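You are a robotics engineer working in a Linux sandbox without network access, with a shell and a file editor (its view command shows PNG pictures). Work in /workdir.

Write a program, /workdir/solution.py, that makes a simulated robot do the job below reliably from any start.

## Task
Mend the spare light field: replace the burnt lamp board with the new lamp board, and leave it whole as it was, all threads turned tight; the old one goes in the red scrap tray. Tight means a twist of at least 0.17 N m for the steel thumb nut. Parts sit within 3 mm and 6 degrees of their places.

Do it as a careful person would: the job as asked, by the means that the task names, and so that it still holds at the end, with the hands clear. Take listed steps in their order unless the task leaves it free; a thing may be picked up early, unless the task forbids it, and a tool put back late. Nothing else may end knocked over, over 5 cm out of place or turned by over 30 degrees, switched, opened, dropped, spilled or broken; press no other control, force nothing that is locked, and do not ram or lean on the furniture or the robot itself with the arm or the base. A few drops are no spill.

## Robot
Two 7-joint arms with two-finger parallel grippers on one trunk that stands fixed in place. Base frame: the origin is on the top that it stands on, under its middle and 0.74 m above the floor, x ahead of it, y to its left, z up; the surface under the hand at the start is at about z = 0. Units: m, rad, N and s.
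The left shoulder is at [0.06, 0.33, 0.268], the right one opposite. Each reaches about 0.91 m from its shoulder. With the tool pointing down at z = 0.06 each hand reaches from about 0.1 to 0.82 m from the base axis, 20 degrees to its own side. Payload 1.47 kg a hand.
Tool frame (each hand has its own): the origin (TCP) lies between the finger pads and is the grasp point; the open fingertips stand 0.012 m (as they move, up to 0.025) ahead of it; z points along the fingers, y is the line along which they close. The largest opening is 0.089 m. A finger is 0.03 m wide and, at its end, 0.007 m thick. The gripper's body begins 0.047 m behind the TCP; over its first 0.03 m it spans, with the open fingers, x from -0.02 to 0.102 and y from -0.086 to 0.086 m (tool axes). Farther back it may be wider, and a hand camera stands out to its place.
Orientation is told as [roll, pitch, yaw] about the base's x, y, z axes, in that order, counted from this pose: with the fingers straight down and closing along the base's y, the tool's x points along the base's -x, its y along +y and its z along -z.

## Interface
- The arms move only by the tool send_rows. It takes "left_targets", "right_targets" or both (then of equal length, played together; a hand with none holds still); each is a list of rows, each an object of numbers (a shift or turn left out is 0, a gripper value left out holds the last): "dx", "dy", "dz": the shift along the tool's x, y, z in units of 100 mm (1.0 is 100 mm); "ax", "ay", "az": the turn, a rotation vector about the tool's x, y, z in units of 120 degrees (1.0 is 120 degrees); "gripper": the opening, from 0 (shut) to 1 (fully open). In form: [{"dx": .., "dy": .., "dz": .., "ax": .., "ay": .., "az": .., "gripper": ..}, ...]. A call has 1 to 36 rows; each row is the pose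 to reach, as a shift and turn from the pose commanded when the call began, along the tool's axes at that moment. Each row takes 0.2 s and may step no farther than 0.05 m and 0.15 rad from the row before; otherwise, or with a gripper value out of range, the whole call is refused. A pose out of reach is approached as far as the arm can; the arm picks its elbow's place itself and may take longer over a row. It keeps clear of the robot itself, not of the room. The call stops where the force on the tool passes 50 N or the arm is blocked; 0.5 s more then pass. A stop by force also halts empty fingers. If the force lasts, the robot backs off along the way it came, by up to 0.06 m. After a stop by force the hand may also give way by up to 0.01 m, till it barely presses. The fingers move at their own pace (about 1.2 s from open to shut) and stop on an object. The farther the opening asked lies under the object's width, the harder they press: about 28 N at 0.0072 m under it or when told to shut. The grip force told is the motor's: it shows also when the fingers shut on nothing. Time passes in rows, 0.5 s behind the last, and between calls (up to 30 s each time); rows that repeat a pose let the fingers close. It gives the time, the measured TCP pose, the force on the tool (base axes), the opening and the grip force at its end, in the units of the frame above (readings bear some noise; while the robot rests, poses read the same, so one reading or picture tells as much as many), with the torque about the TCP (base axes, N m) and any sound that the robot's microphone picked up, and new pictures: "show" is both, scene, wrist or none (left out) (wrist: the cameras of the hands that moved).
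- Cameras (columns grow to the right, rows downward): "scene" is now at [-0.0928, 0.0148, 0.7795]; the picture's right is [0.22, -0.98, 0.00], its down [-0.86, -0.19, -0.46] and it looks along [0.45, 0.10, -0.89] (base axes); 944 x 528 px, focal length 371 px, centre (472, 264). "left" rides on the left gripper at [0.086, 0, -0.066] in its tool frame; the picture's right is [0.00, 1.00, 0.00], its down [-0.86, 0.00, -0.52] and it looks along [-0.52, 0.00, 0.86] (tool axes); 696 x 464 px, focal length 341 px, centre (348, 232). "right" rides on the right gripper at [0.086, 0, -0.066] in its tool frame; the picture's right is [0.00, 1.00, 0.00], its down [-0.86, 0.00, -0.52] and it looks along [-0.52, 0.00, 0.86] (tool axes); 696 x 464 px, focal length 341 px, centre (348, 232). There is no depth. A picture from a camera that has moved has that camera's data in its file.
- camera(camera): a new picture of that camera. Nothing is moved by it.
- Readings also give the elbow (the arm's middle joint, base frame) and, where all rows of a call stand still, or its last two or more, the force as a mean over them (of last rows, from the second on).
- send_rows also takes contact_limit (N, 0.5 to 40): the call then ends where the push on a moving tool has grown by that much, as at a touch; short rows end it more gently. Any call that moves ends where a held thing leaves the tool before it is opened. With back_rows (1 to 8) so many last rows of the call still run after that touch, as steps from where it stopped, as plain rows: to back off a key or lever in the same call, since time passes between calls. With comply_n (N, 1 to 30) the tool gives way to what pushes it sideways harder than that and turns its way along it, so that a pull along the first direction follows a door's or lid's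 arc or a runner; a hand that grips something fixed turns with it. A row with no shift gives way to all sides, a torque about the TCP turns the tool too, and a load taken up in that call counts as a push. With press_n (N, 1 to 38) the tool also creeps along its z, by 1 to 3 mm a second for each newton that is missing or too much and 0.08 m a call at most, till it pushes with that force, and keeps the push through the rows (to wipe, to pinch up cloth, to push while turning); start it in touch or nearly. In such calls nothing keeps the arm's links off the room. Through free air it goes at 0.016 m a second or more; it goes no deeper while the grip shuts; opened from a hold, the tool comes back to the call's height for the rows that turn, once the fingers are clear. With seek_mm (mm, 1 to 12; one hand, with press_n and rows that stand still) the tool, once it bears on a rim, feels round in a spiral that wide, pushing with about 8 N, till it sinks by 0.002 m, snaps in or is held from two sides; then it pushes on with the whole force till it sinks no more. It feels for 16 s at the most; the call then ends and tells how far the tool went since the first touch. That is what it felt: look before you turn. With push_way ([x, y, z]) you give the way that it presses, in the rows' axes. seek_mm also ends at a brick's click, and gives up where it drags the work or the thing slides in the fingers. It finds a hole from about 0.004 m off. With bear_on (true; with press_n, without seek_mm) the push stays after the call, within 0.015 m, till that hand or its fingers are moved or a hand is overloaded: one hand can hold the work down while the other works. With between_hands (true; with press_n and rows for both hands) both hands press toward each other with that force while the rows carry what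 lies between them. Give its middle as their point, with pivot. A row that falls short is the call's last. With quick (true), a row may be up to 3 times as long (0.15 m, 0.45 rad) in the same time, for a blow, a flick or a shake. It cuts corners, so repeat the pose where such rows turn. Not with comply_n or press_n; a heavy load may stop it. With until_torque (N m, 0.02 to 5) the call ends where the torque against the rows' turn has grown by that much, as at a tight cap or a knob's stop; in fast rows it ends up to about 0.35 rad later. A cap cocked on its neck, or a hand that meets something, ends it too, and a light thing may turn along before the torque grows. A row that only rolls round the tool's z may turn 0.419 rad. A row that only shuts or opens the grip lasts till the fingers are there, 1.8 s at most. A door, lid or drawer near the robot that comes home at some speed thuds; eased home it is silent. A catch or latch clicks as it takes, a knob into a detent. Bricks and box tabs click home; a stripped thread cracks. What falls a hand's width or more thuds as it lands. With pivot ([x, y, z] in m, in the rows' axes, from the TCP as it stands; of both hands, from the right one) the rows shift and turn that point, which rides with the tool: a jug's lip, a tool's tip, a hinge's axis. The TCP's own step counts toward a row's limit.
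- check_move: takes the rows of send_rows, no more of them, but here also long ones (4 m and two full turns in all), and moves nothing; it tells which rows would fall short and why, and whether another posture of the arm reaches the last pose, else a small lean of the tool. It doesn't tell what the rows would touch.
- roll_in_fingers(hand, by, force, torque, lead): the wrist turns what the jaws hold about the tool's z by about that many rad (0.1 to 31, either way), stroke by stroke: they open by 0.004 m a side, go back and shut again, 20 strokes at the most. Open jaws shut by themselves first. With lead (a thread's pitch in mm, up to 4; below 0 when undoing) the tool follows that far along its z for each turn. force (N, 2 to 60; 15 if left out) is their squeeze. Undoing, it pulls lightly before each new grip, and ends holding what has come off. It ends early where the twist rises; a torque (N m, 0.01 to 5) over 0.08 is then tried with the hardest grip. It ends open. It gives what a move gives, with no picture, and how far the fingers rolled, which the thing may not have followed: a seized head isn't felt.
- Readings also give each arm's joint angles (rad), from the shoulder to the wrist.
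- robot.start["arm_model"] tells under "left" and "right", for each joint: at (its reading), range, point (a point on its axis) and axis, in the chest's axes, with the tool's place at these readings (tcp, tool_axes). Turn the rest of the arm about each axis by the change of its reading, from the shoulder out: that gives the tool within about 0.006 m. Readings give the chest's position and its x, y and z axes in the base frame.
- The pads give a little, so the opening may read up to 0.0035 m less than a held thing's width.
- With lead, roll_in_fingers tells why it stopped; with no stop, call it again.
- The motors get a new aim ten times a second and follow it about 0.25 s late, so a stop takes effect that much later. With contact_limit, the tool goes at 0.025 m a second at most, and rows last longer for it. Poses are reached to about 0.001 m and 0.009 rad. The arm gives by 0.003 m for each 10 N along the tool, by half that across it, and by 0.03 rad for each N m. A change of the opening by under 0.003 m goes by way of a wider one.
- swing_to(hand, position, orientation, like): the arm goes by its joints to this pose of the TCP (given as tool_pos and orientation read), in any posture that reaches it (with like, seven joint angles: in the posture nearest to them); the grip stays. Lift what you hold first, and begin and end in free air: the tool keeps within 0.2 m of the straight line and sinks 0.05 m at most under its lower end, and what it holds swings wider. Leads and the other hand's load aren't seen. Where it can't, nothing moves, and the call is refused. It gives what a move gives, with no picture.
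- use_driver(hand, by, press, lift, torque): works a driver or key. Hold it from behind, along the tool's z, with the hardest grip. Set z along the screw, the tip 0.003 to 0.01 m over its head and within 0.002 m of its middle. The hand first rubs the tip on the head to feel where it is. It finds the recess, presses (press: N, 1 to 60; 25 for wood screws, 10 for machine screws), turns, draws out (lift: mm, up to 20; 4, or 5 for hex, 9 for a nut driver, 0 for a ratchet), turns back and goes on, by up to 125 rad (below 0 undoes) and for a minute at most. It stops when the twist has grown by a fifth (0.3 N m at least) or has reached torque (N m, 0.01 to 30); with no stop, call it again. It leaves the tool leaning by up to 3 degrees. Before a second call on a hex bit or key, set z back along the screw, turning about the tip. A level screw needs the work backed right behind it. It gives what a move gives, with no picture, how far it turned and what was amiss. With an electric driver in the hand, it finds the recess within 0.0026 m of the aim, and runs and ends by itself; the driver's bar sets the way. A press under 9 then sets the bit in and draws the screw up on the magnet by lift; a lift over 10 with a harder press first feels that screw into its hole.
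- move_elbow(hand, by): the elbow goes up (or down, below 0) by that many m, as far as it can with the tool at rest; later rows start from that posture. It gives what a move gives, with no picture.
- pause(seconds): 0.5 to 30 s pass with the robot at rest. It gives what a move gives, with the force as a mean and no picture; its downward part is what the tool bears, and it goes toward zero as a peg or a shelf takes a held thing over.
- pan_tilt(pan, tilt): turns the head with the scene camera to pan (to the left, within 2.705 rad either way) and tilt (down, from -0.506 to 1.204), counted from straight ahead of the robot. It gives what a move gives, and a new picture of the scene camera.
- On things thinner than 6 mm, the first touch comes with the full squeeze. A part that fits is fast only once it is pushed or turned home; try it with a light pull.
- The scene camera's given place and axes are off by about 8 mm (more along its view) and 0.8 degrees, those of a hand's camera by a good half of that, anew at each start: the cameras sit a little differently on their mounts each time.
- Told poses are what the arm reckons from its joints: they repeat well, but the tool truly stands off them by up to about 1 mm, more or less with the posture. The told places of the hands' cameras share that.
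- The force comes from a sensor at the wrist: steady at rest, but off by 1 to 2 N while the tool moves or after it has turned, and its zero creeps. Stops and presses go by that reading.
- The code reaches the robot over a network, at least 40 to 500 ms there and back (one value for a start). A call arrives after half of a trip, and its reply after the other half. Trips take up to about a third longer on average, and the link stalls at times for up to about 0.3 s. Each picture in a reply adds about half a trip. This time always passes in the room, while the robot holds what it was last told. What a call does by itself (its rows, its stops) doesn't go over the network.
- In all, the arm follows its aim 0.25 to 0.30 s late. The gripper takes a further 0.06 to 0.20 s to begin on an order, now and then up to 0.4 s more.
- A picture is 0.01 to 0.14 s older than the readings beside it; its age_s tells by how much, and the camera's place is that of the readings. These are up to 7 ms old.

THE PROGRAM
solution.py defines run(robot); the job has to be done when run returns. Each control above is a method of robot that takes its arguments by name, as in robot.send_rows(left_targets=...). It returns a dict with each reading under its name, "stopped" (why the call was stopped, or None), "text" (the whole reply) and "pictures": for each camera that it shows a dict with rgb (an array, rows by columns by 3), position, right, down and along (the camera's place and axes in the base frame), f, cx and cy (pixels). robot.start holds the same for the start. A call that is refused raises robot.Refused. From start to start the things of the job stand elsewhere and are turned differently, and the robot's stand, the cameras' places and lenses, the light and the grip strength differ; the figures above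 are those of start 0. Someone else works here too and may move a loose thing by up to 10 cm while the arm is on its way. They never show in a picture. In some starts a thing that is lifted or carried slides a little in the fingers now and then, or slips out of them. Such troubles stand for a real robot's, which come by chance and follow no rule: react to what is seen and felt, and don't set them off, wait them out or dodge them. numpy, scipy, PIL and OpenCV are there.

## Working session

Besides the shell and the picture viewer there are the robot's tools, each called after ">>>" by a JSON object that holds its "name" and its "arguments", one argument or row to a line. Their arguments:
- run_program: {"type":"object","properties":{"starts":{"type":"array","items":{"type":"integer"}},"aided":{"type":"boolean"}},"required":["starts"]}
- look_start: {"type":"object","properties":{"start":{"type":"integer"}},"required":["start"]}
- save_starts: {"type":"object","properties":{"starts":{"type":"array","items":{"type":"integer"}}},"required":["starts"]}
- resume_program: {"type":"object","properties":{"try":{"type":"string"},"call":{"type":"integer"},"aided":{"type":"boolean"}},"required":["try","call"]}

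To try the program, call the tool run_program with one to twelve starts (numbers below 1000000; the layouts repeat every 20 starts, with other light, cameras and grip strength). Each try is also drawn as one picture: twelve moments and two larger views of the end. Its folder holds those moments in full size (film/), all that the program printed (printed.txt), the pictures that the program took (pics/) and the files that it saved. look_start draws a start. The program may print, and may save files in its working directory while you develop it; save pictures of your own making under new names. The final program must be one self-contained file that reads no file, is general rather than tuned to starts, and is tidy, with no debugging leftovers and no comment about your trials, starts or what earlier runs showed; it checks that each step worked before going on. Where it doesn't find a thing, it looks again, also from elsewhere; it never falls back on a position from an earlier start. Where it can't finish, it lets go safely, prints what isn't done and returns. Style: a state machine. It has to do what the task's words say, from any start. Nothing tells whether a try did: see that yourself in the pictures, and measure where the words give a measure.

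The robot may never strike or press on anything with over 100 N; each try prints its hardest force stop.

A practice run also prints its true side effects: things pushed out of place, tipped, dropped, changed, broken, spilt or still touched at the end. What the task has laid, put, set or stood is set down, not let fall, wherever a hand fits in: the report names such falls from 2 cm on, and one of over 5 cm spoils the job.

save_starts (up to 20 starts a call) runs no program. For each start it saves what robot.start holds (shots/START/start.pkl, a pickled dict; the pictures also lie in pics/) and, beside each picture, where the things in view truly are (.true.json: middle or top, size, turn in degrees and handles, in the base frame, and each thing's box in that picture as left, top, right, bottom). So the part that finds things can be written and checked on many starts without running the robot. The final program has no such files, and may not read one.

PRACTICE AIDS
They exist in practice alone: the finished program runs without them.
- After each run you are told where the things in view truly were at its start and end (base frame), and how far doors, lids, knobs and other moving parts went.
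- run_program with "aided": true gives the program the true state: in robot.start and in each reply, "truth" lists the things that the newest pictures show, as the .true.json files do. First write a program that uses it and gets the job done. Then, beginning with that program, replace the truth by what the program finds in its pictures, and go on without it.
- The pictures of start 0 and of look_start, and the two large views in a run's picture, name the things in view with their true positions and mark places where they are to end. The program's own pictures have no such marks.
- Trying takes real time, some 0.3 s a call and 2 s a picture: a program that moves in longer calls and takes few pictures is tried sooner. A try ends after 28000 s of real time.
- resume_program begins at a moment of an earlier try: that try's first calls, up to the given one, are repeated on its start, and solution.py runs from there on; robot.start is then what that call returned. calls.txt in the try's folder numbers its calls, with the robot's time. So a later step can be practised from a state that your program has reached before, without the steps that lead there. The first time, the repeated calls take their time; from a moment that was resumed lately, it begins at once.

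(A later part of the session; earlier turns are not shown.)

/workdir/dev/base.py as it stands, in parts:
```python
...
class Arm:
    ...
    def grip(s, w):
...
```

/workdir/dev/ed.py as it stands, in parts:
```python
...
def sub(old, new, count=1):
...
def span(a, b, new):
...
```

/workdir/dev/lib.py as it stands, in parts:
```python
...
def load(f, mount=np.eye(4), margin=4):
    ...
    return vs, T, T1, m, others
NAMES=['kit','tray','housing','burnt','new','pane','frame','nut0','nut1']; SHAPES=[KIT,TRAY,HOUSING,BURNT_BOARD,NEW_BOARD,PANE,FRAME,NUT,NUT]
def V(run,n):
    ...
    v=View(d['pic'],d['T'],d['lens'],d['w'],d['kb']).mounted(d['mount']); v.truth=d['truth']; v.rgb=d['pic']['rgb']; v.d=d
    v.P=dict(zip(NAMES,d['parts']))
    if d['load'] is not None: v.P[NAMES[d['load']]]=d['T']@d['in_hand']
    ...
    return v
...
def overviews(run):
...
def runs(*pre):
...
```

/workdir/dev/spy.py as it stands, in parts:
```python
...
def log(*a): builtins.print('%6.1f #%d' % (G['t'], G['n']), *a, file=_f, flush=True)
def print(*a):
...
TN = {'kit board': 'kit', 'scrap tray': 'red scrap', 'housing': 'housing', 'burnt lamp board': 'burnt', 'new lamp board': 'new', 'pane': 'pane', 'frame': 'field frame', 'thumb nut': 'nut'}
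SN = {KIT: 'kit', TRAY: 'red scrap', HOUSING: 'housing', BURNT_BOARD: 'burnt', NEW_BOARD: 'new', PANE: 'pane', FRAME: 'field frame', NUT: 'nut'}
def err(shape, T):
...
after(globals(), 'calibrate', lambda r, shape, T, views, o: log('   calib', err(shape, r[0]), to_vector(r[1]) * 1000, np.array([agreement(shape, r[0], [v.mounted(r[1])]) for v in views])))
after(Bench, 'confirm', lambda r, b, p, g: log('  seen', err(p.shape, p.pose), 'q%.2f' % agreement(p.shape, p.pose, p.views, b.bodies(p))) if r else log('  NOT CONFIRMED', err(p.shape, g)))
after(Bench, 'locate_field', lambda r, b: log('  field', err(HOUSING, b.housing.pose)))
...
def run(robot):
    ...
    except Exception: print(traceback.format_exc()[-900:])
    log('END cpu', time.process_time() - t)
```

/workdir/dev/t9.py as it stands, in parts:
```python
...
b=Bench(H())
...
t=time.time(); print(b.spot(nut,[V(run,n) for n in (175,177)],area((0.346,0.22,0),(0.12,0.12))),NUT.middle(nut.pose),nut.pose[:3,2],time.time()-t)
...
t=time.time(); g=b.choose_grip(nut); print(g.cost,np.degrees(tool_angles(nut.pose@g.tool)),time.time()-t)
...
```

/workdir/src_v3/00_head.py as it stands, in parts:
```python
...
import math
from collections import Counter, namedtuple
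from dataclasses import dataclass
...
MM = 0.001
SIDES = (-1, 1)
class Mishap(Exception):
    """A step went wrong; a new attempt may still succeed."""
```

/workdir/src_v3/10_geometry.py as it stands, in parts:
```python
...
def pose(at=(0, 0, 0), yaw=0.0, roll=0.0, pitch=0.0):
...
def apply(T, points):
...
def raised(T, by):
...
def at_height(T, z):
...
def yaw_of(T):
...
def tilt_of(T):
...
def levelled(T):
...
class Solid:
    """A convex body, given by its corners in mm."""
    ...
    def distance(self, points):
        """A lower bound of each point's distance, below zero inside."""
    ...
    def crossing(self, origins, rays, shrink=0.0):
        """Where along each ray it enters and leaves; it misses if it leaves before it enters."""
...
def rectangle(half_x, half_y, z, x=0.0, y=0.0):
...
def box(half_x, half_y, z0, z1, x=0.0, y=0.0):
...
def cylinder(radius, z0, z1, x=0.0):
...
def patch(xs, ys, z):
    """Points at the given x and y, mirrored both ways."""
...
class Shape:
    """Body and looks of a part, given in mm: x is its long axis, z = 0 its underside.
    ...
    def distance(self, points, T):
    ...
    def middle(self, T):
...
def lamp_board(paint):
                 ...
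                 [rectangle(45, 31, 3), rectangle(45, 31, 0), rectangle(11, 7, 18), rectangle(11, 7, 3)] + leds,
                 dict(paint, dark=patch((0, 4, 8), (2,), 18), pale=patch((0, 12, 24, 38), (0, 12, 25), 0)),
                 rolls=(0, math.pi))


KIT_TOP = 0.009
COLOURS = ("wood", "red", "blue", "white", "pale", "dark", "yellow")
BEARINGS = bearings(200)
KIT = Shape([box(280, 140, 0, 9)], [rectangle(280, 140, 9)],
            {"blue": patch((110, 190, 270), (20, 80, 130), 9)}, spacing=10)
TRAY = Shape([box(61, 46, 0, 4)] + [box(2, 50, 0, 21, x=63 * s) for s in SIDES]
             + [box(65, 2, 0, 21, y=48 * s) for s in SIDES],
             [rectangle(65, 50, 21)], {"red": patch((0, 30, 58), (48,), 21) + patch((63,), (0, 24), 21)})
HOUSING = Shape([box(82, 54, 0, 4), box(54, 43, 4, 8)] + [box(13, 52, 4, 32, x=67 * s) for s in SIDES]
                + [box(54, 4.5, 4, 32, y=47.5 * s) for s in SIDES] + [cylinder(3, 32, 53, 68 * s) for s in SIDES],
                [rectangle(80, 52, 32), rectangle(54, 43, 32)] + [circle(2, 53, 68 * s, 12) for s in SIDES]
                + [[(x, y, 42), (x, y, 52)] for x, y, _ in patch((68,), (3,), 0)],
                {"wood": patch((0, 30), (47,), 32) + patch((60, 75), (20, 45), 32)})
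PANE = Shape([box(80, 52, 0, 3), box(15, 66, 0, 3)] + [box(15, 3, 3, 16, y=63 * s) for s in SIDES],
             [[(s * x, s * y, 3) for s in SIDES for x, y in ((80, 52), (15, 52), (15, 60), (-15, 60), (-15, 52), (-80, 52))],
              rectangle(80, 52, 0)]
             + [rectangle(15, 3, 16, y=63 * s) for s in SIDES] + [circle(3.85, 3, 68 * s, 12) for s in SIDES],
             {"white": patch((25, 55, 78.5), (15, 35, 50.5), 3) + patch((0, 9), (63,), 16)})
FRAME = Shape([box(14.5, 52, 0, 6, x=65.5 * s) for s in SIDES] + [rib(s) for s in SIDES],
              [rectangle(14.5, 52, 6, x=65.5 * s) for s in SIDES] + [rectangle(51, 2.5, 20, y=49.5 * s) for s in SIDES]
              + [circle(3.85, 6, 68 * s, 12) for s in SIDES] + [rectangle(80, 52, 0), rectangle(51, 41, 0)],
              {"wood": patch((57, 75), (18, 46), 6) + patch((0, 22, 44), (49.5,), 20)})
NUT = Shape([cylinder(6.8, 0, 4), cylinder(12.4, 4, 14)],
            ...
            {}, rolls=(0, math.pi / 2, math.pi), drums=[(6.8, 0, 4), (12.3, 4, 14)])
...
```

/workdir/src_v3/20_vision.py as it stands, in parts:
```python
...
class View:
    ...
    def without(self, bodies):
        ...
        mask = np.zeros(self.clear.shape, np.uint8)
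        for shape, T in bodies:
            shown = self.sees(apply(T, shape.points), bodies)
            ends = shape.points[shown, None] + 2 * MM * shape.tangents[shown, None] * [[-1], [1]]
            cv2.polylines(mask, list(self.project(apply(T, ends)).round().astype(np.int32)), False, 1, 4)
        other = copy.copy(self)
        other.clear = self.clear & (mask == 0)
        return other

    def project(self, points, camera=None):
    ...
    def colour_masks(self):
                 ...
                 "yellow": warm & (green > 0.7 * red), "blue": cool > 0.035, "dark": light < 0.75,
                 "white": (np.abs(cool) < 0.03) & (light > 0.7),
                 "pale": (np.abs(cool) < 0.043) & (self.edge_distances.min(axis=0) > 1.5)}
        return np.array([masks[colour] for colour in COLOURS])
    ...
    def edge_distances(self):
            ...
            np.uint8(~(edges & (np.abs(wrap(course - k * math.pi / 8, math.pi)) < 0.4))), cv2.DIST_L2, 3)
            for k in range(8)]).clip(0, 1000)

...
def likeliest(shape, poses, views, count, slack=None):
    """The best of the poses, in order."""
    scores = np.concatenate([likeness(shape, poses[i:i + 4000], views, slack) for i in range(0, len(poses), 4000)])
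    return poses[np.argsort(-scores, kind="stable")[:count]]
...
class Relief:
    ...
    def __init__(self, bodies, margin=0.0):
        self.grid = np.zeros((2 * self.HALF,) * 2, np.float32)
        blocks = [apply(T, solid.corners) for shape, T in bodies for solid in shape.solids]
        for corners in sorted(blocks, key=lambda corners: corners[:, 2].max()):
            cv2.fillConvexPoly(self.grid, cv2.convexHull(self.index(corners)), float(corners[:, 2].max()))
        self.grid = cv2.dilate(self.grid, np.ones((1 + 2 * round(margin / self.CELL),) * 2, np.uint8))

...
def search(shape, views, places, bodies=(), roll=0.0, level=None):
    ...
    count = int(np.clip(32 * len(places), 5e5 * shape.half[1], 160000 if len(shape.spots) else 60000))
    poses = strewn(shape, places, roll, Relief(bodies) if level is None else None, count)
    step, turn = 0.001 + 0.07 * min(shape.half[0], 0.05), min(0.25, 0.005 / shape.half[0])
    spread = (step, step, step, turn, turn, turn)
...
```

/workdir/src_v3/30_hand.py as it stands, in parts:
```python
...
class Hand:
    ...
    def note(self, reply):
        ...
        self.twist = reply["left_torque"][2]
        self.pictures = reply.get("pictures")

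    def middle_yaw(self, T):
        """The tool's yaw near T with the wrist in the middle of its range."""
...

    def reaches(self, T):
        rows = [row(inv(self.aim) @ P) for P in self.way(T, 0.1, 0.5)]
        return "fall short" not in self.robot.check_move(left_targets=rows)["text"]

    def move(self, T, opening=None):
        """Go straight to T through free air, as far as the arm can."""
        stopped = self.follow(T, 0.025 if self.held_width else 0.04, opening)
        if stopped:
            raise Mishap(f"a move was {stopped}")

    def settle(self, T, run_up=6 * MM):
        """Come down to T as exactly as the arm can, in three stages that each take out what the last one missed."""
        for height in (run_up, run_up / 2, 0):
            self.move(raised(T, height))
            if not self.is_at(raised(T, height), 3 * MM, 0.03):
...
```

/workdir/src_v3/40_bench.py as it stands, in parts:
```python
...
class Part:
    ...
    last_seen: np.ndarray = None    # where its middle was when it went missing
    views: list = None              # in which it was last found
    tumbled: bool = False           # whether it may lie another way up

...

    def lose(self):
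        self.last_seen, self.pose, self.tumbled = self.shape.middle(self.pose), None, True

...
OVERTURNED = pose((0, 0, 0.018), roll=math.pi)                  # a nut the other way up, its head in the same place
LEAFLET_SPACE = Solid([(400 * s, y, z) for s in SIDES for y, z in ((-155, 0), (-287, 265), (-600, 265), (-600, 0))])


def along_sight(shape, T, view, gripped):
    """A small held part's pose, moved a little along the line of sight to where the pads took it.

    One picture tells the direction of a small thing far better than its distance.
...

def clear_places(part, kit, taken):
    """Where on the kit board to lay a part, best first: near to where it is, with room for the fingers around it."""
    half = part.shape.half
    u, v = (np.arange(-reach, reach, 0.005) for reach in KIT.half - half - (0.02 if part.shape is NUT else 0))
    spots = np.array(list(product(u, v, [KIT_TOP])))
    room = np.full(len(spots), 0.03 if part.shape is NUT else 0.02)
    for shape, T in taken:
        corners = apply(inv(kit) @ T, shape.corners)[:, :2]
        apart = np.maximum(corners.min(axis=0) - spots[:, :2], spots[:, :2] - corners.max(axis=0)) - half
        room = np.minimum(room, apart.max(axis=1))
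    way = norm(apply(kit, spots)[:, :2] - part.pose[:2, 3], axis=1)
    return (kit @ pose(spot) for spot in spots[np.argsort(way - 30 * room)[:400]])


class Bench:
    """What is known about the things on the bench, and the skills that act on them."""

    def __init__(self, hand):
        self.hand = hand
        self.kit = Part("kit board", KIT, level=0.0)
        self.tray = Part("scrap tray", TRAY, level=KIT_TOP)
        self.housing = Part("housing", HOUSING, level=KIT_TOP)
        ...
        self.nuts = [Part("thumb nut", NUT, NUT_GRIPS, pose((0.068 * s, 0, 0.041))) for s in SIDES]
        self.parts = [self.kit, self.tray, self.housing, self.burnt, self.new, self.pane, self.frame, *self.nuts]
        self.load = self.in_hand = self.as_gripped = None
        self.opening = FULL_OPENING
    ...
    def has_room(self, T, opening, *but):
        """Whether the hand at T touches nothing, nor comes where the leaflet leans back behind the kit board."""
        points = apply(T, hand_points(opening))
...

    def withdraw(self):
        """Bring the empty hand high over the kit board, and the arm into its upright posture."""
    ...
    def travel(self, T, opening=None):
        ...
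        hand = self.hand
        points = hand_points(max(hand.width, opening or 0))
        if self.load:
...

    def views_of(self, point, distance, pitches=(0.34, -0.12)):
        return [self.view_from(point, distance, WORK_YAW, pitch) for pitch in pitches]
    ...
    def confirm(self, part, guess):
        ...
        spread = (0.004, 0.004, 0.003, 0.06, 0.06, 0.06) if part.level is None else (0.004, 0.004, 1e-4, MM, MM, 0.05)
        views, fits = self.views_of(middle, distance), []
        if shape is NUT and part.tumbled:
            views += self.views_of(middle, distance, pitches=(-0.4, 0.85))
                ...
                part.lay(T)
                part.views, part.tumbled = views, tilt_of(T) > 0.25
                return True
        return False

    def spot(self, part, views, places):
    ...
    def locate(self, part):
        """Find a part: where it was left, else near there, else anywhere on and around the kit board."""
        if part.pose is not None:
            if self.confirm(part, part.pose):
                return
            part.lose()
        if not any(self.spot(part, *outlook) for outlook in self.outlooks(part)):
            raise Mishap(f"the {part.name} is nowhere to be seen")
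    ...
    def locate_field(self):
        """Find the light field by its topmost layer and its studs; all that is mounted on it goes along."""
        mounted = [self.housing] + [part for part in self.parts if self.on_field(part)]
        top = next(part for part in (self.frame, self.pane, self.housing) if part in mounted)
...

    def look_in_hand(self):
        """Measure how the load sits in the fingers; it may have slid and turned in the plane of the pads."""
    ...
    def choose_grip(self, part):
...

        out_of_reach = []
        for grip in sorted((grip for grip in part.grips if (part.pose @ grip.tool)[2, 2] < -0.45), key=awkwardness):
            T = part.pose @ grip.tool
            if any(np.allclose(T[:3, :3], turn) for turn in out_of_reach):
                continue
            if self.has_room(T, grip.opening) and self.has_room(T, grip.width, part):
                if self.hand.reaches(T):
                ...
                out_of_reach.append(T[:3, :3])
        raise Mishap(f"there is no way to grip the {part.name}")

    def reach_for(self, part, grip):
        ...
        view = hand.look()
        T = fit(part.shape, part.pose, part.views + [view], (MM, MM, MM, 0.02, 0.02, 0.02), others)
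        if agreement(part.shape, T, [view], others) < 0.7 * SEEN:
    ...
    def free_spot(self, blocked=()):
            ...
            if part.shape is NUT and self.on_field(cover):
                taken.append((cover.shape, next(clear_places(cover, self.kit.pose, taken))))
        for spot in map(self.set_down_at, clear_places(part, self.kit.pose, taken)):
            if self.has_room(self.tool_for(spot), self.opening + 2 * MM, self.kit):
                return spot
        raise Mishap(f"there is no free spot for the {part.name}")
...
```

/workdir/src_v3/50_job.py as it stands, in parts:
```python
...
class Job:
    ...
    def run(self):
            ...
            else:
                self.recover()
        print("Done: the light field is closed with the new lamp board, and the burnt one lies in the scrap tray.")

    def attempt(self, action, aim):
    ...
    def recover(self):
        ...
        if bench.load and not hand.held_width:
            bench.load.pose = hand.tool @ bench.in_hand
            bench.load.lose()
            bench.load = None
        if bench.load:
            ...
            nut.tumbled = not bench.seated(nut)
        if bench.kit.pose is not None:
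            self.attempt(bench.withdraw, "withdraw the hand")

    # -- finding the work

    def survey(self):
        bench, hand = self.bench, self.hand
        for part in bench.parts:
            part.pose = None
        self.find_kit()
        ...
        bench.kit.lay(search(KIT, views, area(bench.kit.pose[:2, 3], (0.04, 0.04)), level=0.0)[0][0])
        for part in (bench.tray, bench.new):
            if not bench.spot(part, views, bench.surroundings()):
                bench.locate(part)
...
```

View /workdir/pics/a.png

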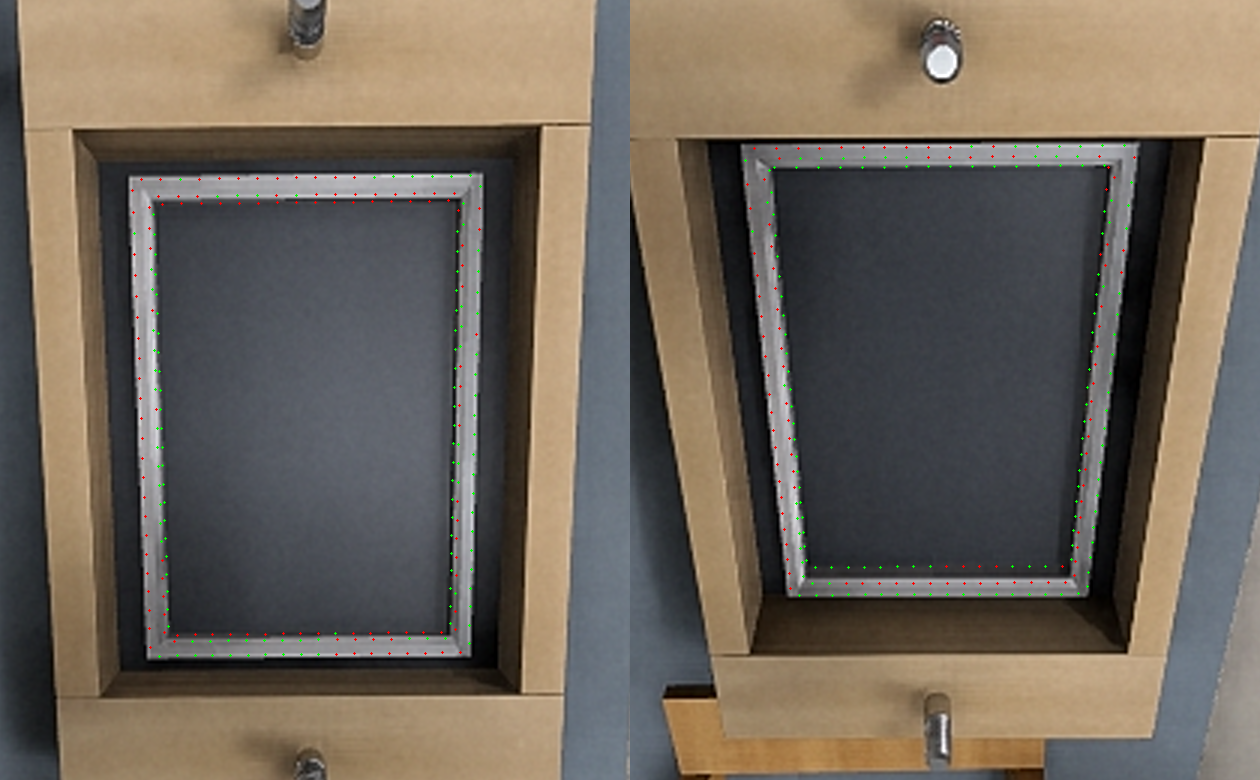

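```bash
cd /workdir && python - <<'E'
exec(open('dev/ed.py').read())
sub('from collections import Counter, namedtuple','from collections import Counter, deque, namedtuple')
# shapes
sub('''                 dict(paint, dark=patch((0, 4, 8), (2,), 18), pale=patch((0, 12, 24, 38), (0, 12, 25), 0)),
                 rolls=(0, math.pi))''','''                 dict(paint, dark=patch((0, 4, 8), (2,), 18)))


def walls(half_x, half_y, width, z0, z1):
    """Four walls of the given width around a rectangle."""
    return ([box(width / 2, half_y + width, z0, z1, x=s * (half_x + width / 2)) for s in SIDES]
            + [box(half_x + width, width / 2, z0, z1, y=s * (half_y + width / 2)) for s in SIDES])


def on_leaflet(points):
    """Points on the leaflet's leaning face from their x and z."""
    return [(x, 96.5 - 0.52 * z, z) for x, z in points]''')
sub('''"white", "pale", "dark"''','''"white", "dark"''')
sub('''(light > 0.7),
                 "pale": (np.abs(cool) < 0.043) & (self.edge_distances.min(axis=0) > 1.5)}''','''(light > 0.7)}''')
span('''TRAY = Shape(''','''             [rectangle(65, 50, 21)]''','''LEAFLET = Shape([Solid(rectangle(220, 100, 0) + rectangle(220, 30, 270, y=-70))],
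                [on_leaflet([(-210, 1), (210, 1), (210, 265), (-210, 265)])],
                {"white": on_leaflet([*product((-206, 206), range(10, 200, 15)), *product(range(-200, 201, 25), [5])])},
                spacing=10)
TRAY = Shape([box(61, 46, 0, 4)] + walls(61, 46, 4, 0, 21),
''')
sub('''[cylinder(3, 32, 53, 68 * s) for s in SIDES],''','''[cylinder(3, 32, 53, 68 * s) for s in SIDES]
                + walls(46.2, 32.2, 3.6, 8, 15),''')
# vision
sub('''            for k in range(8)]).clip(0, 1000)''','''            for k in range(8)]).clip(0, 1000).astype(np.float16)''')
span('''        blocks = [apply(T, solid.corners)''','''        self.grid = cv2.dilate''','''        for shape, T in bodies:
            for solid in shape.solids:
                index = self.index(apply(T, solid.corners))
                columns, rows = np.mgrid[tuple(map(slice, index.min(axis=0), index.max(axis=0) + 1))].reshape(2, -1)
                sky = np.c_[(np.c_[columns, rows] - self.HALF) * self.CELL, np.ones(len(rows))]
                enter, leave = solid.crossing(apply(inv(T), sky), -T[2:3, :3], shrink=-0.1 * MM)
                self.grid[rows, columns] = np.maximum(self.grid[rows, columns], np.where(enter < leave, 1 - enter, 0))
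''')
sub('''    poses = strewn(shape, places, roll, Relief(bodies) if level is None else None, count)
''','''    relief = Relief(bodies) if level is None else None
    poses = np.vstack([strewn(shape, places, roll, relief, 5000) for _ in range(0, count, 5000)])
''')
sub('''poses[i:i + 4000], views, slack) for i in range(0, len(poses), 4000)''','''poses[i:i + 1500], views, slack) for i in range(0, len(poses), 1500)''')
# hand
sub('''        self.pictures = reply.get("pictures")
''','''        self.pictures = reply.get("pictures")
        self.out_of_reach = []
''')
span('''    def reaches(self''','''        if stopped:
            raise Mishap(f"a move''','''    def reaches(self, T):
        """Whether the arm can get to T from above."""
        if any(np.allclose(T, P, atol=0.025) for P in self.out_of_reach):
            return False
        rows = [row(inv(self.aim) @ P) for P in self.way(raised(T, 0.03), 0.1, 0.5) + [T]]
        if "fall short" in self.robot.check_move(left_targets=rows)["text"]:
            self.out_of_reach.append(T)
            return False
        return True

    def move(self, T, opening=None, **options):
        """Go straight to T through free air, as far as the arm can."""
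        stopped = self.follow(T, 0.025 if self.held_width else 0.04, opening, **options)
''')
# bench
sub('''    views: list = None              # in which it was last found
''','')
span('''LEAFLET_SPACE = ''','''

def along_sight''','')
span('''def clear_places(''','''class Bench:''','''def clear_places(part, kit, taken):
    """Where on the kit board to lay a part, best first: near to where it is, with room for the fingers around it.

    Where room is scarce, a large part may lie crosswise or stand out over the board's edge.
    """
    boxes = [apply(inv(kit) @ T, shape.corners)[:, :2] for shape, T in taken]
    margin, wanted = (0.02, 0.03) if part.shape is NUT else (0.0, 0.02)
    places = []
    for yaw, half in ((0.0, part.shape.half), (math.pi / 2, part.shape.half[::-1])):
        within = KIT.half - half - margin
        spots = area((0, 0), within + half * (0.55, 0.2))
        room = np.min([(np.maximum(corners.min(axis=0) - spots, spots - corners.max(axis=0)) - half).max(axis=1)
                       for corners in boxes], axis=0)
        way = norm(spots - apply(inv(kit), part.pose[:3, 3])[:2], axis=1)
        cost = way - 30 * np.minimum(room, wanted) + 8 * np.maximum(np.abs(spots) - within, 0).sum(axis=1) + 0.3 * yaw
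        places.append(np.c_[cost, spots, np.full(len(spots), yaw)][room > 4 * MM])
    places = np.vstack(places)
    return (kit @ pose((u, v, KIT_TOP), yaw) for _, u, v, yaw in places[np.argsort(places[:, 0])[:2000]])


''')
sub('''        self.tray = Part("scrap tray"''','''        self.leaflet = Part("leaflet", LEAFLET, level=0.0)
        self.tray = Part("scrap tray"''')
sub('''        self.parts = [self.kit, self.tray, self.housing, self.burnt, self.new, self.pane, self.frame, *self.nuts]
''','''        self.parts = [self.kit, self.tray, self.housing, self.burnt, self.new, self.pane, self.frame, *self.nuts,
                      self.leaflet]
        self.sightings = deque(maxlen=2)        # the parts found last, with the views that showed them
''')
span('''        """Whether the hand at T touches nothing, nor''','''    def withdraw''','''        """Whether the hand at T touches nothing."""
        points = apply(T, hand_points(opening))
        return np.min([points[:, 2]] + [shape.distance(points, P) for shape, P in self.bodies(*but)]) > 0.3 * MM

    def safe_height(self, poses, opening):
        """The height of the TCP at which the hand and its load pass over everything, in all these poses."""
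        points = hand_points(opening)
        if self.load:
            points = np.vstack([points, apply(self.in_hand, self.load.shape.surface)])
        relief = Relief(self.bodies(), margin=0.012)
        swept = np.vstack([apply(at_height(P, 0), points) for P in poses])
        return HEADROOM + (relief.under(swept) - swept[:, 2]).max()

''')
span('''        points = hand_points(max(hand.width, opening or 0))''','''    def views_of(''','''        if hand.is_contorted() and not self.load:
            self.withdraw()
        height = self.safe_height([hand.tool] + hand.way(T, 0.01, 0.08), max(hand.width, opening or 0))
        if hand.tool[2, 3] < height - 4 * MM:
            hand.move(at_height(hand.aim, height))
        if T[2, 3] < height - 4 * MM:
            hand.move(at_height(T, height), opening)
            hand.move(T, contact_limit=8.0)
        else:
            hand.move(T, opening)

    # -- looking

    def view_from(self, point, distance, yaw, pitch):
        T = self.hand.sighting(point, distance, yaw, pitch)
        self.travel(at_height(T, max(T[2, 3], self.safe_height([T], FULL_OPENING))), FULL_OPENING)
        return self.hand.look()

    def recent_views(self, part):
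        return dict(self.sightings).get(part, [])

''')
sub('''        views, fits = self.views_of(middle, distance), []
''','''        part.pose = guess
        views, fits = self.views_of(middle, distance), []
''')
sub('''                part.views, part.tumbled = views, tilt_of(T) > 0.25
                return True
        return False
''','''                part.tumbled = tilt_of(T) > 0.25
                self.sightings.append((part, views))
                return True
        part.pose = None
        return False
''')
sub('''    def lose(self):
        self.last_seen, self.pose, self.tumbled = self.shape.middle(self.pose), None, True''','''    def lose(self, T):
        """Note that it went missing from T."""
        self.last_seen, self.pose, self.tumbled = self.shape.middle(T), None, True''')
sub('''        if part.pose is not None:
            if self.confirm(part, part.pose):
                return
            part.lose()
''','''        before = part.pose
        if before is not None:
            if self.confirm(part, before):
                return
            part.lose(before)
''')
sub('''            bench.load.pose = hand.tool @ bench.in_hand
            bench.load.lose()
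''','''            bench.load.lose(hand.tool @ bench.in_hand)
''')
span('''        mounted = [self.housing] + [part''','''    def look_in_hand''','''        mounted = [part for part in self.parts if self.on_field(part)]
        top = next((cover for cover in (self.frame, self.pane) if cover in mounted), self.housing)
        before = top.pose
        in_place = self.confirm(top, before)
        if not in_place:
            top.pose = before
            T, score = search(top.shape, self.overview(), area(before[:2, 3], (0.12, 0.12)), level=before[2, 3])[0]
            if score > SEEN:
                top.lay(T)
            elif top is not self.housing:
                top.lose(before)
                raise Mishap(f"the {top.name} has left the light field")
        self.housing.lay(top.pose)
        for part in mounted:
            if part is not top:
                part.lay(at_height(self.seat(part), part.pose[2, 3]))
        if not in_place:
            raise Mishap("the light field is no longer where it was")
        if top is not self.housing and not all(nut in mounted for nut in self.nuts):
            T = fit(HOUSING, self.housing.pose, self.recent_views(top), (MM / 2, MM / 2, 1e-5, 1e-4, 1e-4, 0.005),
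                    self.bodies(self.housing), spans=(4, 2, 2))
            if self.housing.is_at(T, 1.8 * MM, MM):
                self.housing.lay(T)

''')
span('''        out_of_reach = []
        for grip''','''        raise Mishap(f"there is no way to grip''','''        for grip in sorted((grip for grip in part.grips if (part.pose @ grip.tool)[2, 2] < -0.45), key=awkwardness):
            T = part.pose @ grip.tool
            if self.has_room(T, grip.opening) and self.has_room(T, grip.width, part) and self.hand.reaches(T):
                return grip
''')
sub('''part.views + [view]''','''self.recent_views(part) + [view]''')
sub('''                taken.append((cover.shape, next(clear_places(cover, self.kit.pose, taken))))''','''                taken.append((cover.shape, next(clear_places(cover, self.kit.pose, taken), cover.pose)))''')
sub('''            if self.has_room(self.tool_for(spot), self.opening + 2 * MM, self.kit):
''','''            T = self.tool_for(spot)
            if self.has_room(T, self.opening + 2 * MM, self.kit) and self.hand.reaches(T):
''')
sub('''        for part in (bench.tray, bench.new):
            if not''','''        leaflet, score = search(LEAFLET, [view.without(bench.bodies()) for view in views],
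                                area(bench.kit.pose[:2, 3], (0.35, 0.35)), level=0.0)[0]
        bench.leaflet.pose = at_height(levelled(leaflet), 0) if score > 0.5 * SEEN else None
        for part in (bench.tray, bench.new):
            if not''')
sub('''        if bench.kit.pose is not None:
            self.attempt(bench.withdraw, "withdraw the hand")
''','''        if bench.kit.pose is not None:
            self.attempt(bench.withdraw, "withdraw the hand")

    def reopen(self):
        """Go through all the steps once more if a cover that was fitted no longer sits in its place."""
        for cover, state in ((self.bench.pane, State.FIT_PANE), (self.bench.frame, State.FIT_FRAME)):
            if state not in self.pending and not self.bench.seated(cover, above=3 * MM):
                self.pending = set(State) - {State.SURVEY}
''')
sub('''                self.recover()
''','''                self.recover()
                self.reopen()
''')
sub("""agreement(p.shape, p.pose, p.views, b.bodies(p))""","""agreement(p.shape, p.pose, b.recent_views(p), b.bodies(p))""")
sub("""SN = {KIT: 'kit',""","""SN = {LEAFLET: 'leaflet', KIT: 'kit',""")
sub("""'nut0','nut1']; SHAPES=[KIT,TRAY,HOUSING,BURNT_BOARD,NEW_BOARD,PANE,FRAME,NUT,NUT]""","""'nut0','nut1','leaf']; SHAPES=[KIT,TRAY,HOUSING,BURNT_BOARD,NEW_BOARD,PANE,FRAME,NUT,NUT,LEAFLET]""")
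sub("""dict(zip(NAMES,d['parts']))""","""dict(zip(NAMES,d['parts']+[None]))""")
sub("""    log('END cpu', time.process_time() - t)""","""    import resource; log('END cpu', time.process_time() - t, 'rss', resource.getrusage(0).ru_maxrss // 1024)""")
E
cat > dev/t10.py <<'E'
exec(open('dev/lib.py').read())
import resource
print('rss',resource.getrusage(0).ru_maxrss//1024)
o=[]
for run in runs('012','013','014'):
    vs,late=overviews(run); t=[t for v in vs for t in v.truth if 'leaflet' in t['name']][0]
    T=pose((*t['centre'][:2],0),math.radians(t['yaw']+180))
    Q,q=search(LEAFLET,[v.without(late.B()) for v in vs],area(late.P['kit'][:2,3],(0.35,0.35)),level=0.0)[0]
    o.append('%s %.0f %.2f'%(((Q[:2,3]-T[:2,3])*1000).round(),math.degrees(yaw_of(inv(T)@Q)),q))
print(o)
print('rss',resource.getrusage(0).ru_maxrss//1024)
E
python dev/t10.py; python dev/t9.py
```

```text
rss 90
['[-578.    9.] -147 0.00', '[-16. 297.] 102 0.00', '[-276. -188.] 171 0.00', '[ -1. 313.] 77 0.00', '[  9. 291.] -65 0.00', '[-144.   22.] -120 0.00', '[-324.  340.] -1 0.00', '[-37. -85.] 62 0.00', '[-317.  245.] 49 0.00', '[-67. -63.] 84 0.00', '[-284.  113.] -38 0.00', '[  42. -283.] 164 0.00', '[-521.  -33.] 10 0.00', '[ -4. 152.] 78 0.00', '[-389.  190.] -7 0.00', '[-235. -152.] 96 0.00', '[-492.  -41.] -134 0.00', '[ 44. 183.] 91 0.00', '[-283. -157.] -167 0.00', '[-392.   20.] 98 0.00']
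rss 411
True [0.35 0.22 0.02] [ 0.01 -1.    0.  ] 13.488571882247925
1.253941916244324 [ 90.45  -0.   -29.76] 0.056497812271118164
[[-0.    1.   -0.    0.35]
 [-1.   -0.   -0.    0.23]
 [ 0.    0.    1.    0.01]
 [ 0.    0.    0.    1.  ]] [90. -0. 60.]
62 thumb nut [ 307.18 -129.84    9.  ] 0.03
65 thumb nut [ 307.19 -129.84    9.01] 0.03
67 thumb nut [ 307.14 -129.84    9.04] 0.03
112 thumb nut [336.75 122.45   9.01] 0.03
115 thumb nut [336.79 122.45   9.03] 0.03
117 thumb nut [336.7  122.45   9.06] 0.03
152 frame [366.29  -2.85   9.  ] 0.01
156 frame [366.29  -2.85   9.  ] 0.01
158 frame [366.29  -2.85   9.  ] 0.01
194 pane [225.33 179.81   9.  ] 0.01
198 pane [225.33 179.81   9.  ] 0.01
[ 0.43 -0.04  0.04]
[0.3  0.03] 0.4714786842468282
[0.36 0.09] 0.7419209047170123
[ 0.35 -0.04] 0.6754598591114651
[ 0.32 -0.02] 0.4790979988536236
```

```bash
cd /workdir && wc -l src/*.py && cat src/00_head.py src/10_geometry.py
```

```text
   27 src/00_head.py
  253 src/10_geometry.py
  430 src/20_vision.py
  173 src/30_hand.py
  442 src/40_bench.py
  296 src/50_job.py
 1621 total
"""Replace the burnt lamp board of the spare light field.

The left hand does the work and the right arm stays aside. Parts are found by fitting their outlines to the
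pictures of the hand's camera: before each grasp, in the hand, and again after they are set down. Job, at the
end of the file, is the state machine.
"""
import copy
import math
from collections import Counter, deque, namedtuple
from dataclasses import dataclass
from enum import Enum
from functools import cached_property, lru_cache, partial
from itertools import product

import cv2
import numpy as np
from numpy.linalg import inv, norm
from scipy.spatial import ConvexHull
from scipy.spatial.transform import Rotation

MM = 0.001
SIDES = (-1, 1)


class Mishap(Exception):
    """A step went wrong; a new attempt may still succeed."""


# ---------------------------------------------------------------- poses (4 x 4 matrices)

UP = np.array([0.0, 0.0, 1.0])
ORIGIN = np.eye(4)
TOOL_DOWN = np.diag([-1.0, 1.0, -1.0])


def pose(at=(0, 0, 0), yaw=0.0, roll=0.0, pitch=0.0):
    T = np.eye(4)
    T[:3, :3] = Rotation.from_euler("xyz", [roll, pitch, yaw]).as_matrix()
    T[:3, 3] = at
    return T


def tool_pose(at, yaw=0.0, roll=0.0, pitch=0.0):
    """Pose of the tool from angles that count from fingers straight down."""
    T = pose(at, yaw, roll, pitch)
    T[:3, :3] = T[:3, :3] @ TOOL_DOWN
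    return T


def tool_angles(T):
    """Yaw, roll and pitch of a tool pose."""
    roll, pitch, yaw = Rotation.from_matrix(T[:3, :3] @ TOOL_DOWN).as_euler("xyz")
    return np.array([yaw, roll, pitch])


def from_vector(v):
    """Pose from a shift and a rotation vector."""
    T = np.eye(4)
    T[:3, :3] = cv2.Rodrigues(np.asarray(v[3:6], float))[0]
    T[:3, 3] = v[:3]
    return T


def to_vector(T):
    return np.r_[T[:3, 3], Rotation.from_matrix(T[:3, :3]).as_rotvec()]


def apply(T, points):
    return np.asarray(points) @ T[:3, :3].T + T[:3, 3]


def shifted(T, by):
    return pose(by) @ T


def raised(T, by):
    return shifted(T, UP * by)


def at_height(T, z):
    return raised(T, z - T[2, 3])


def yaw_of(T):
    return math.atan2(T[1, 0], T[0, 0])


def tilt_of(T):
    return math.acos(np.clip(T[2, 2], -1, 1))


def levelled(T):
    return pose(T[:3, 3], yaw_of(T))


def gap(A, B):
    """Level distance between two poses."""
    return norm(A[:2, 3] - B[:2, 3])


def wrap(angle, period=2 * math.pi):
    return (angle + period / 2) % period - period / 2


def facing(T, like):
    """T, or T given a half turn about its own z, whichever lies more like the other pose."""
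    return T if T[:3, 0] @ like[:3, 0] >= 0 else T @ pose(yaw=math.pi)


# ---------------------------------------------------------------- shapes of the parts

class Solid:
    """A convex body, given by its corners in mm."""

    def __init__(self, corners):
        self.corners = np.array(corners, float) * MM
        planes = np.unique(ConvexHull(self.corners).equations.round(7), axis=0)
        self.normals, self.offsets = planes[:, :3], planes[:, 3]

    def distance(self, points):
        """A lower bound of each point's distance, below zero inside."""
        return (points @ self.normals.T + self.offsets).max(axis=1)

    def crossing(self, origins, rays, shrink=0.0):
        """Where along each ray it enters and leaves; it misses if it leaves before it enters."""
        depth = origins @ self.normals.T + self.offsets + shrink
        slope = rays @ self.normals.T
        slope = np.where(np.abs(slope) < 1e-12, 1e-12, slope)
        t = -depth / slope
        return np.where(slope < 0, t, -np.inf).max(axis=1), np.where(slope > 0, t, np.inf).min(axis=1)


def rectangle(half_x, half_y, z, x=0.0, y=0.0):
    return [(x + a * half_x, y + b * half_y, z) for a, b in ((1, 1), (-1, 1), (-1, -1), (1, -1))]


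def circle(radius, z, x=0.0, corners=24):
    return [(x + radius * math.cos(a), radius * math.sin(a), z) for a in np.arange(corners) * 2 * math.pi / corners]


def box(half_x, half_y, z0, z1, x=0.0, y=0.0):
    return Solid(rectangle(half_x, half_y, z0, x, y) + rectangle(half_x, half_y, z1, x, y))


def cylinder(radius, z0, z1, x=0.0):
    return Solid(circle(radius, z0, x, 12) + circle(radius, z1, x, 12))


def patch(xs, ys, z):
    """Points at the given x and y, mirrored both ways."""
    return sorted({(a * x, b * y, z) for x in xs for y in ys for a in SIDES for b in SIDES})


def along_outlines(outlines, spacing):
    """Points along closed outlines and the direction of the outline at each."""
    points, tangents = [], []
    for outline in outlines:
        corners = np.array(outline, float)
        for a, b in zip(corners, np.roll(corners, -1, axis=0)):
            count = max(1, round(norm(b - a) / spacing))
            points += [a + (b - a) * (i + 0.5) / count for i in range(count)]
            tangents += [(b - a) / norm(b - a)] * count
    return np.reshape(points, (-1, 3)) * MM, np.reshape(tangents, (-1, 3))


class Shape:
    """Body and looks of a part, given in mm: x is its long axis, z = 0 its underside.

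    paint lists surface points by colour; rolls are the turns about x in which it can come to lie; drums are the
    radius, bottom and top of its round sections.
    """

    def __init__(self, solids, outlines, paint, rolls=(0,), drums=(), spacing=4.0):
        self.solids, self.rolls, self.drums = solids, rolls, np.array(drums) * MM
        self.corners = np.vstack([solid.corners for solid in solids])
        self.half = np.abs(self.corners[:, :2]).max(axis=0)
        self.height = self.corners[:, 2].max()
        self.points, self.tangents = along_outlines(outlines, spacing)
        self.surface = np.vstack([self.corners, self.points])
        self.spots = np.reshape([point for points in paint.values() for point in points], (-1, 3)) * MM
        self.colours = np.array([COLOURS.index(colour) for colour, points in paint.items() for _ in points], int)
        self.few = np.random.default_rng(0).permutation(len(self.points))[:90]
        self.points_shown = self.shown_from_bearings(self.points[self.few])
        self.spots_shown = self.shown_from_bearings(self.spots)

    def edges(self, eye):
        """Edge points and their directions, with the flanks of the round sections as the eye sees them."""
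        bearing, away = math.atan2(eye[1], eye[0]), norm(eye[:2])
        flanks = []
        for (radius, bottom, top), side in product(self.drums, SIDES):
            angle = bearing + side * math.acos(radius / max(away, radius))
            heights = np.linspace(bottom, top, 1 + round((top - bottom) / (1.4 * MM) * away / norm(eye)))[1:-1]
            flanks += [(radius * math.cos(angle), radius * math.sin(angle), z) for z in heights]
        return np.vstack([self.points, *flanks]), np.vstack([self.tangents] + [UP] * len(flanks))

    def hides(self, points, eye):
        """Which points this body hides from the eye, all in its own frame."""
        hidden = np.zeros(len(points), bool)
        for solid in self.solids:
            enter, leave = solid.crossing(eye, points - eye, shrink=0.15 * MM)
            hidden |= (enter < leave) & (enter < 1) & (leave > 0)
        return hidden

    def shown_from_bearings(self, points):
        return np.array([~self.hides(points, 0.25 * bearing) for bearing in BEARINGS])

    def distance(self, points, T):
        local = apply(inv(T), points)
        return np.min([solid.distance(local) for solid in self.solids], axis=0)

    def middle(self, T):
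        return apply(T, UP * self.height / 2)

    def lowest(self, T):
        return apply(T, self.corners)[:, 2].min()

    def highest(self, T):
        return apply(T, self.corners)[:, 2].max()


def bearings(count):
    """Directions spread evenly over the sphere."""
    z = 1 - (np.arange(count) + 0.5) * 2 / count
    angle = np.arange(count) * math.pi * (3 - math.sqrt(5))
    return np.c_[np.sqrt(1 - z * z) * np.cos(angle), np.sqrt(1 - z * z) * np.sin(angle), z]


def rib(side):
    return Solid([(x, side * y, z) for x in (-51, 51) for y, z in ((41, 0), (52, 0), (52, 20), (47, 20))])


def lamp_board(paint):
    leds = [rectangle(2.5, 2.5, 4.3, x, y) for x, y, _ in patch((0, 18, 36), (0, 22), 0) if x or y]
    return Shape([box(45, 31, 0, 3), box(11, 7, 3, 18)],
                 [rectangle(45, 31, 3), rectangle(45, 31, 0), rectangle(11, 7, 18), rectangle(11, 7, 3)] + leds,
                 dict(paint, dark=patch((0, 4, 8), (2,), 18)))


def walls(half_x, half_y, width, z0, z1):
    """Four walls of the given width around a rectangle."""
    return ([box(width / 2, half_y + width, z0, z1, x=s * (half_x + width / 2)) for s in SIDES]
            + [box(half_x + width, width / 2, z0, z1, y=s * (half_y + width / 2)) for s in SIDES])


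def on_leaflet(points):
    """Points on the leaflet's leaning face from their x and z."""
    return [(x, 96.5 - 0.52 * z, z) for x, z in points]


KIT_TOP = 0.009
COLOURS = ("wood", "red", "blue", "white", "dark", "yellow")
BEARINGS = bearings(200)
KIT = Shape([box(280, 140, 0, 9)], [rectangle(280, 140, 9)],
            {"blue": patch((110, 190, 270), (20, 80, 130), 9)}, spacing=10)
LEAFLET = Shape([Solid(rectangle(220, 100, 0) + rectangle(220, 30, 270, y=-70))],
                [on_leaflet([(-210, 1), (210, 1), (210, 265), (-210, 265)])],
                {"white": on_leaflet([*product((-206, 206), range(10, 200, 15)), *product(range(-200, 201, 25), [5])])},
                spacing=10)
TRAY = Shape([box(61, 46, 0, 4)] + walls(61, 46, 4, 0, 21),
             [rectangle(65, 50, 21)], {"red": patch((0, 30, 58), (48,), 21) + patch((63,), (0, 24), 21)})
HOUSING = Shape([box(82, 54, 0, 4), box(54, 43, 4, 8)] + [box(13, 52, 4, 32, x=67 * s) for s in SIDES]
                + [box(54, 4.5, 4, 32, y=47.5 * s) for s in SIDES] + [cylinder(3, 32, 53, 68 * s) for s in SIDES]
                + walls(46.2, 32.2, 3.6, 8, 15),
                [rectangle(80, 52, 32), rectangle(54, 43, 32)] + [circle(2, 53, 68 * s, 12) for s in SIDES]
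                + [[(x, y, 42), (x, y, 52)] for x, y, _ in patch((68,), (3,), 0)],
                {"wood": patch((0, 30), (47,), 32) + patch((60, 75), (20, 45), 32)})
PANE = Shape([box(80, 52, 0, 3), box(15, 66, 0, 3)] + [box(15, 3, 3, 16, y=63 * s) for s in SIDES],
             [[(s * x, s * y, 3) for s in SIDES for x, y in ((80, 52), (15, 52), (15, 60), (-15, 60), (-15, 52), (-80, 52))],
              rectangle(80, 52, 0)]
             + [rectangle(15, 3, 16, y=63 * s) for s in SIDES] + [circle(3.85, 3, 68 * s, 12) for s in SIDES],
             {"white": patch((25, 55, 78.5), (15, 35, 50.5), 3) + patch((0, 9), (63,), 16)})
FRAME = Shape([box(14.5, 52, 0, 6, x=65.5 * s) for s in SIDES] + [rib(s) for s in SIDES],
              [rectangle(14.5, 52, 6, x=65.5 * s) for s in SIDES] + [rectangle(51, 2.5, 20, y=49.5 * s) for s in SIDES]
              + [circle(3.85, 6, 68 * s, 12) for s in SIDES] + [rectangle(80, 52, 0), rectangle(51, 41, 0)],
              {"wood": patch((57, 75), (18, 46), 6) + patch((0, 22, 44), (49.5,), 20)})
NUT = Shape([cylinder(6.8, 0, 4), cylinder(12.4, 4, 14)],
            [circle(12.4, 14), circle(12.4, 4), circle(6.8, 0, corners=12)] + [circle(3.25, z, corners=12) for z in (0, 14)],
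            {}, rolls=(0, math.pi / 2, math.pi), drums=[(6.8, 0, 4), (12.3, 4, 14)])
NEW_BOARD = lamp_board({"white": patch((9, 27, 42), (12, 27), 3), "yellow": patch((0, 18, 36), (22,), 4.3)})
BURNT_BOARD = lamp_board({"white": patch((9, 27, 42), (28,), 3) + patch((42.5,), (12,), 3)})
```

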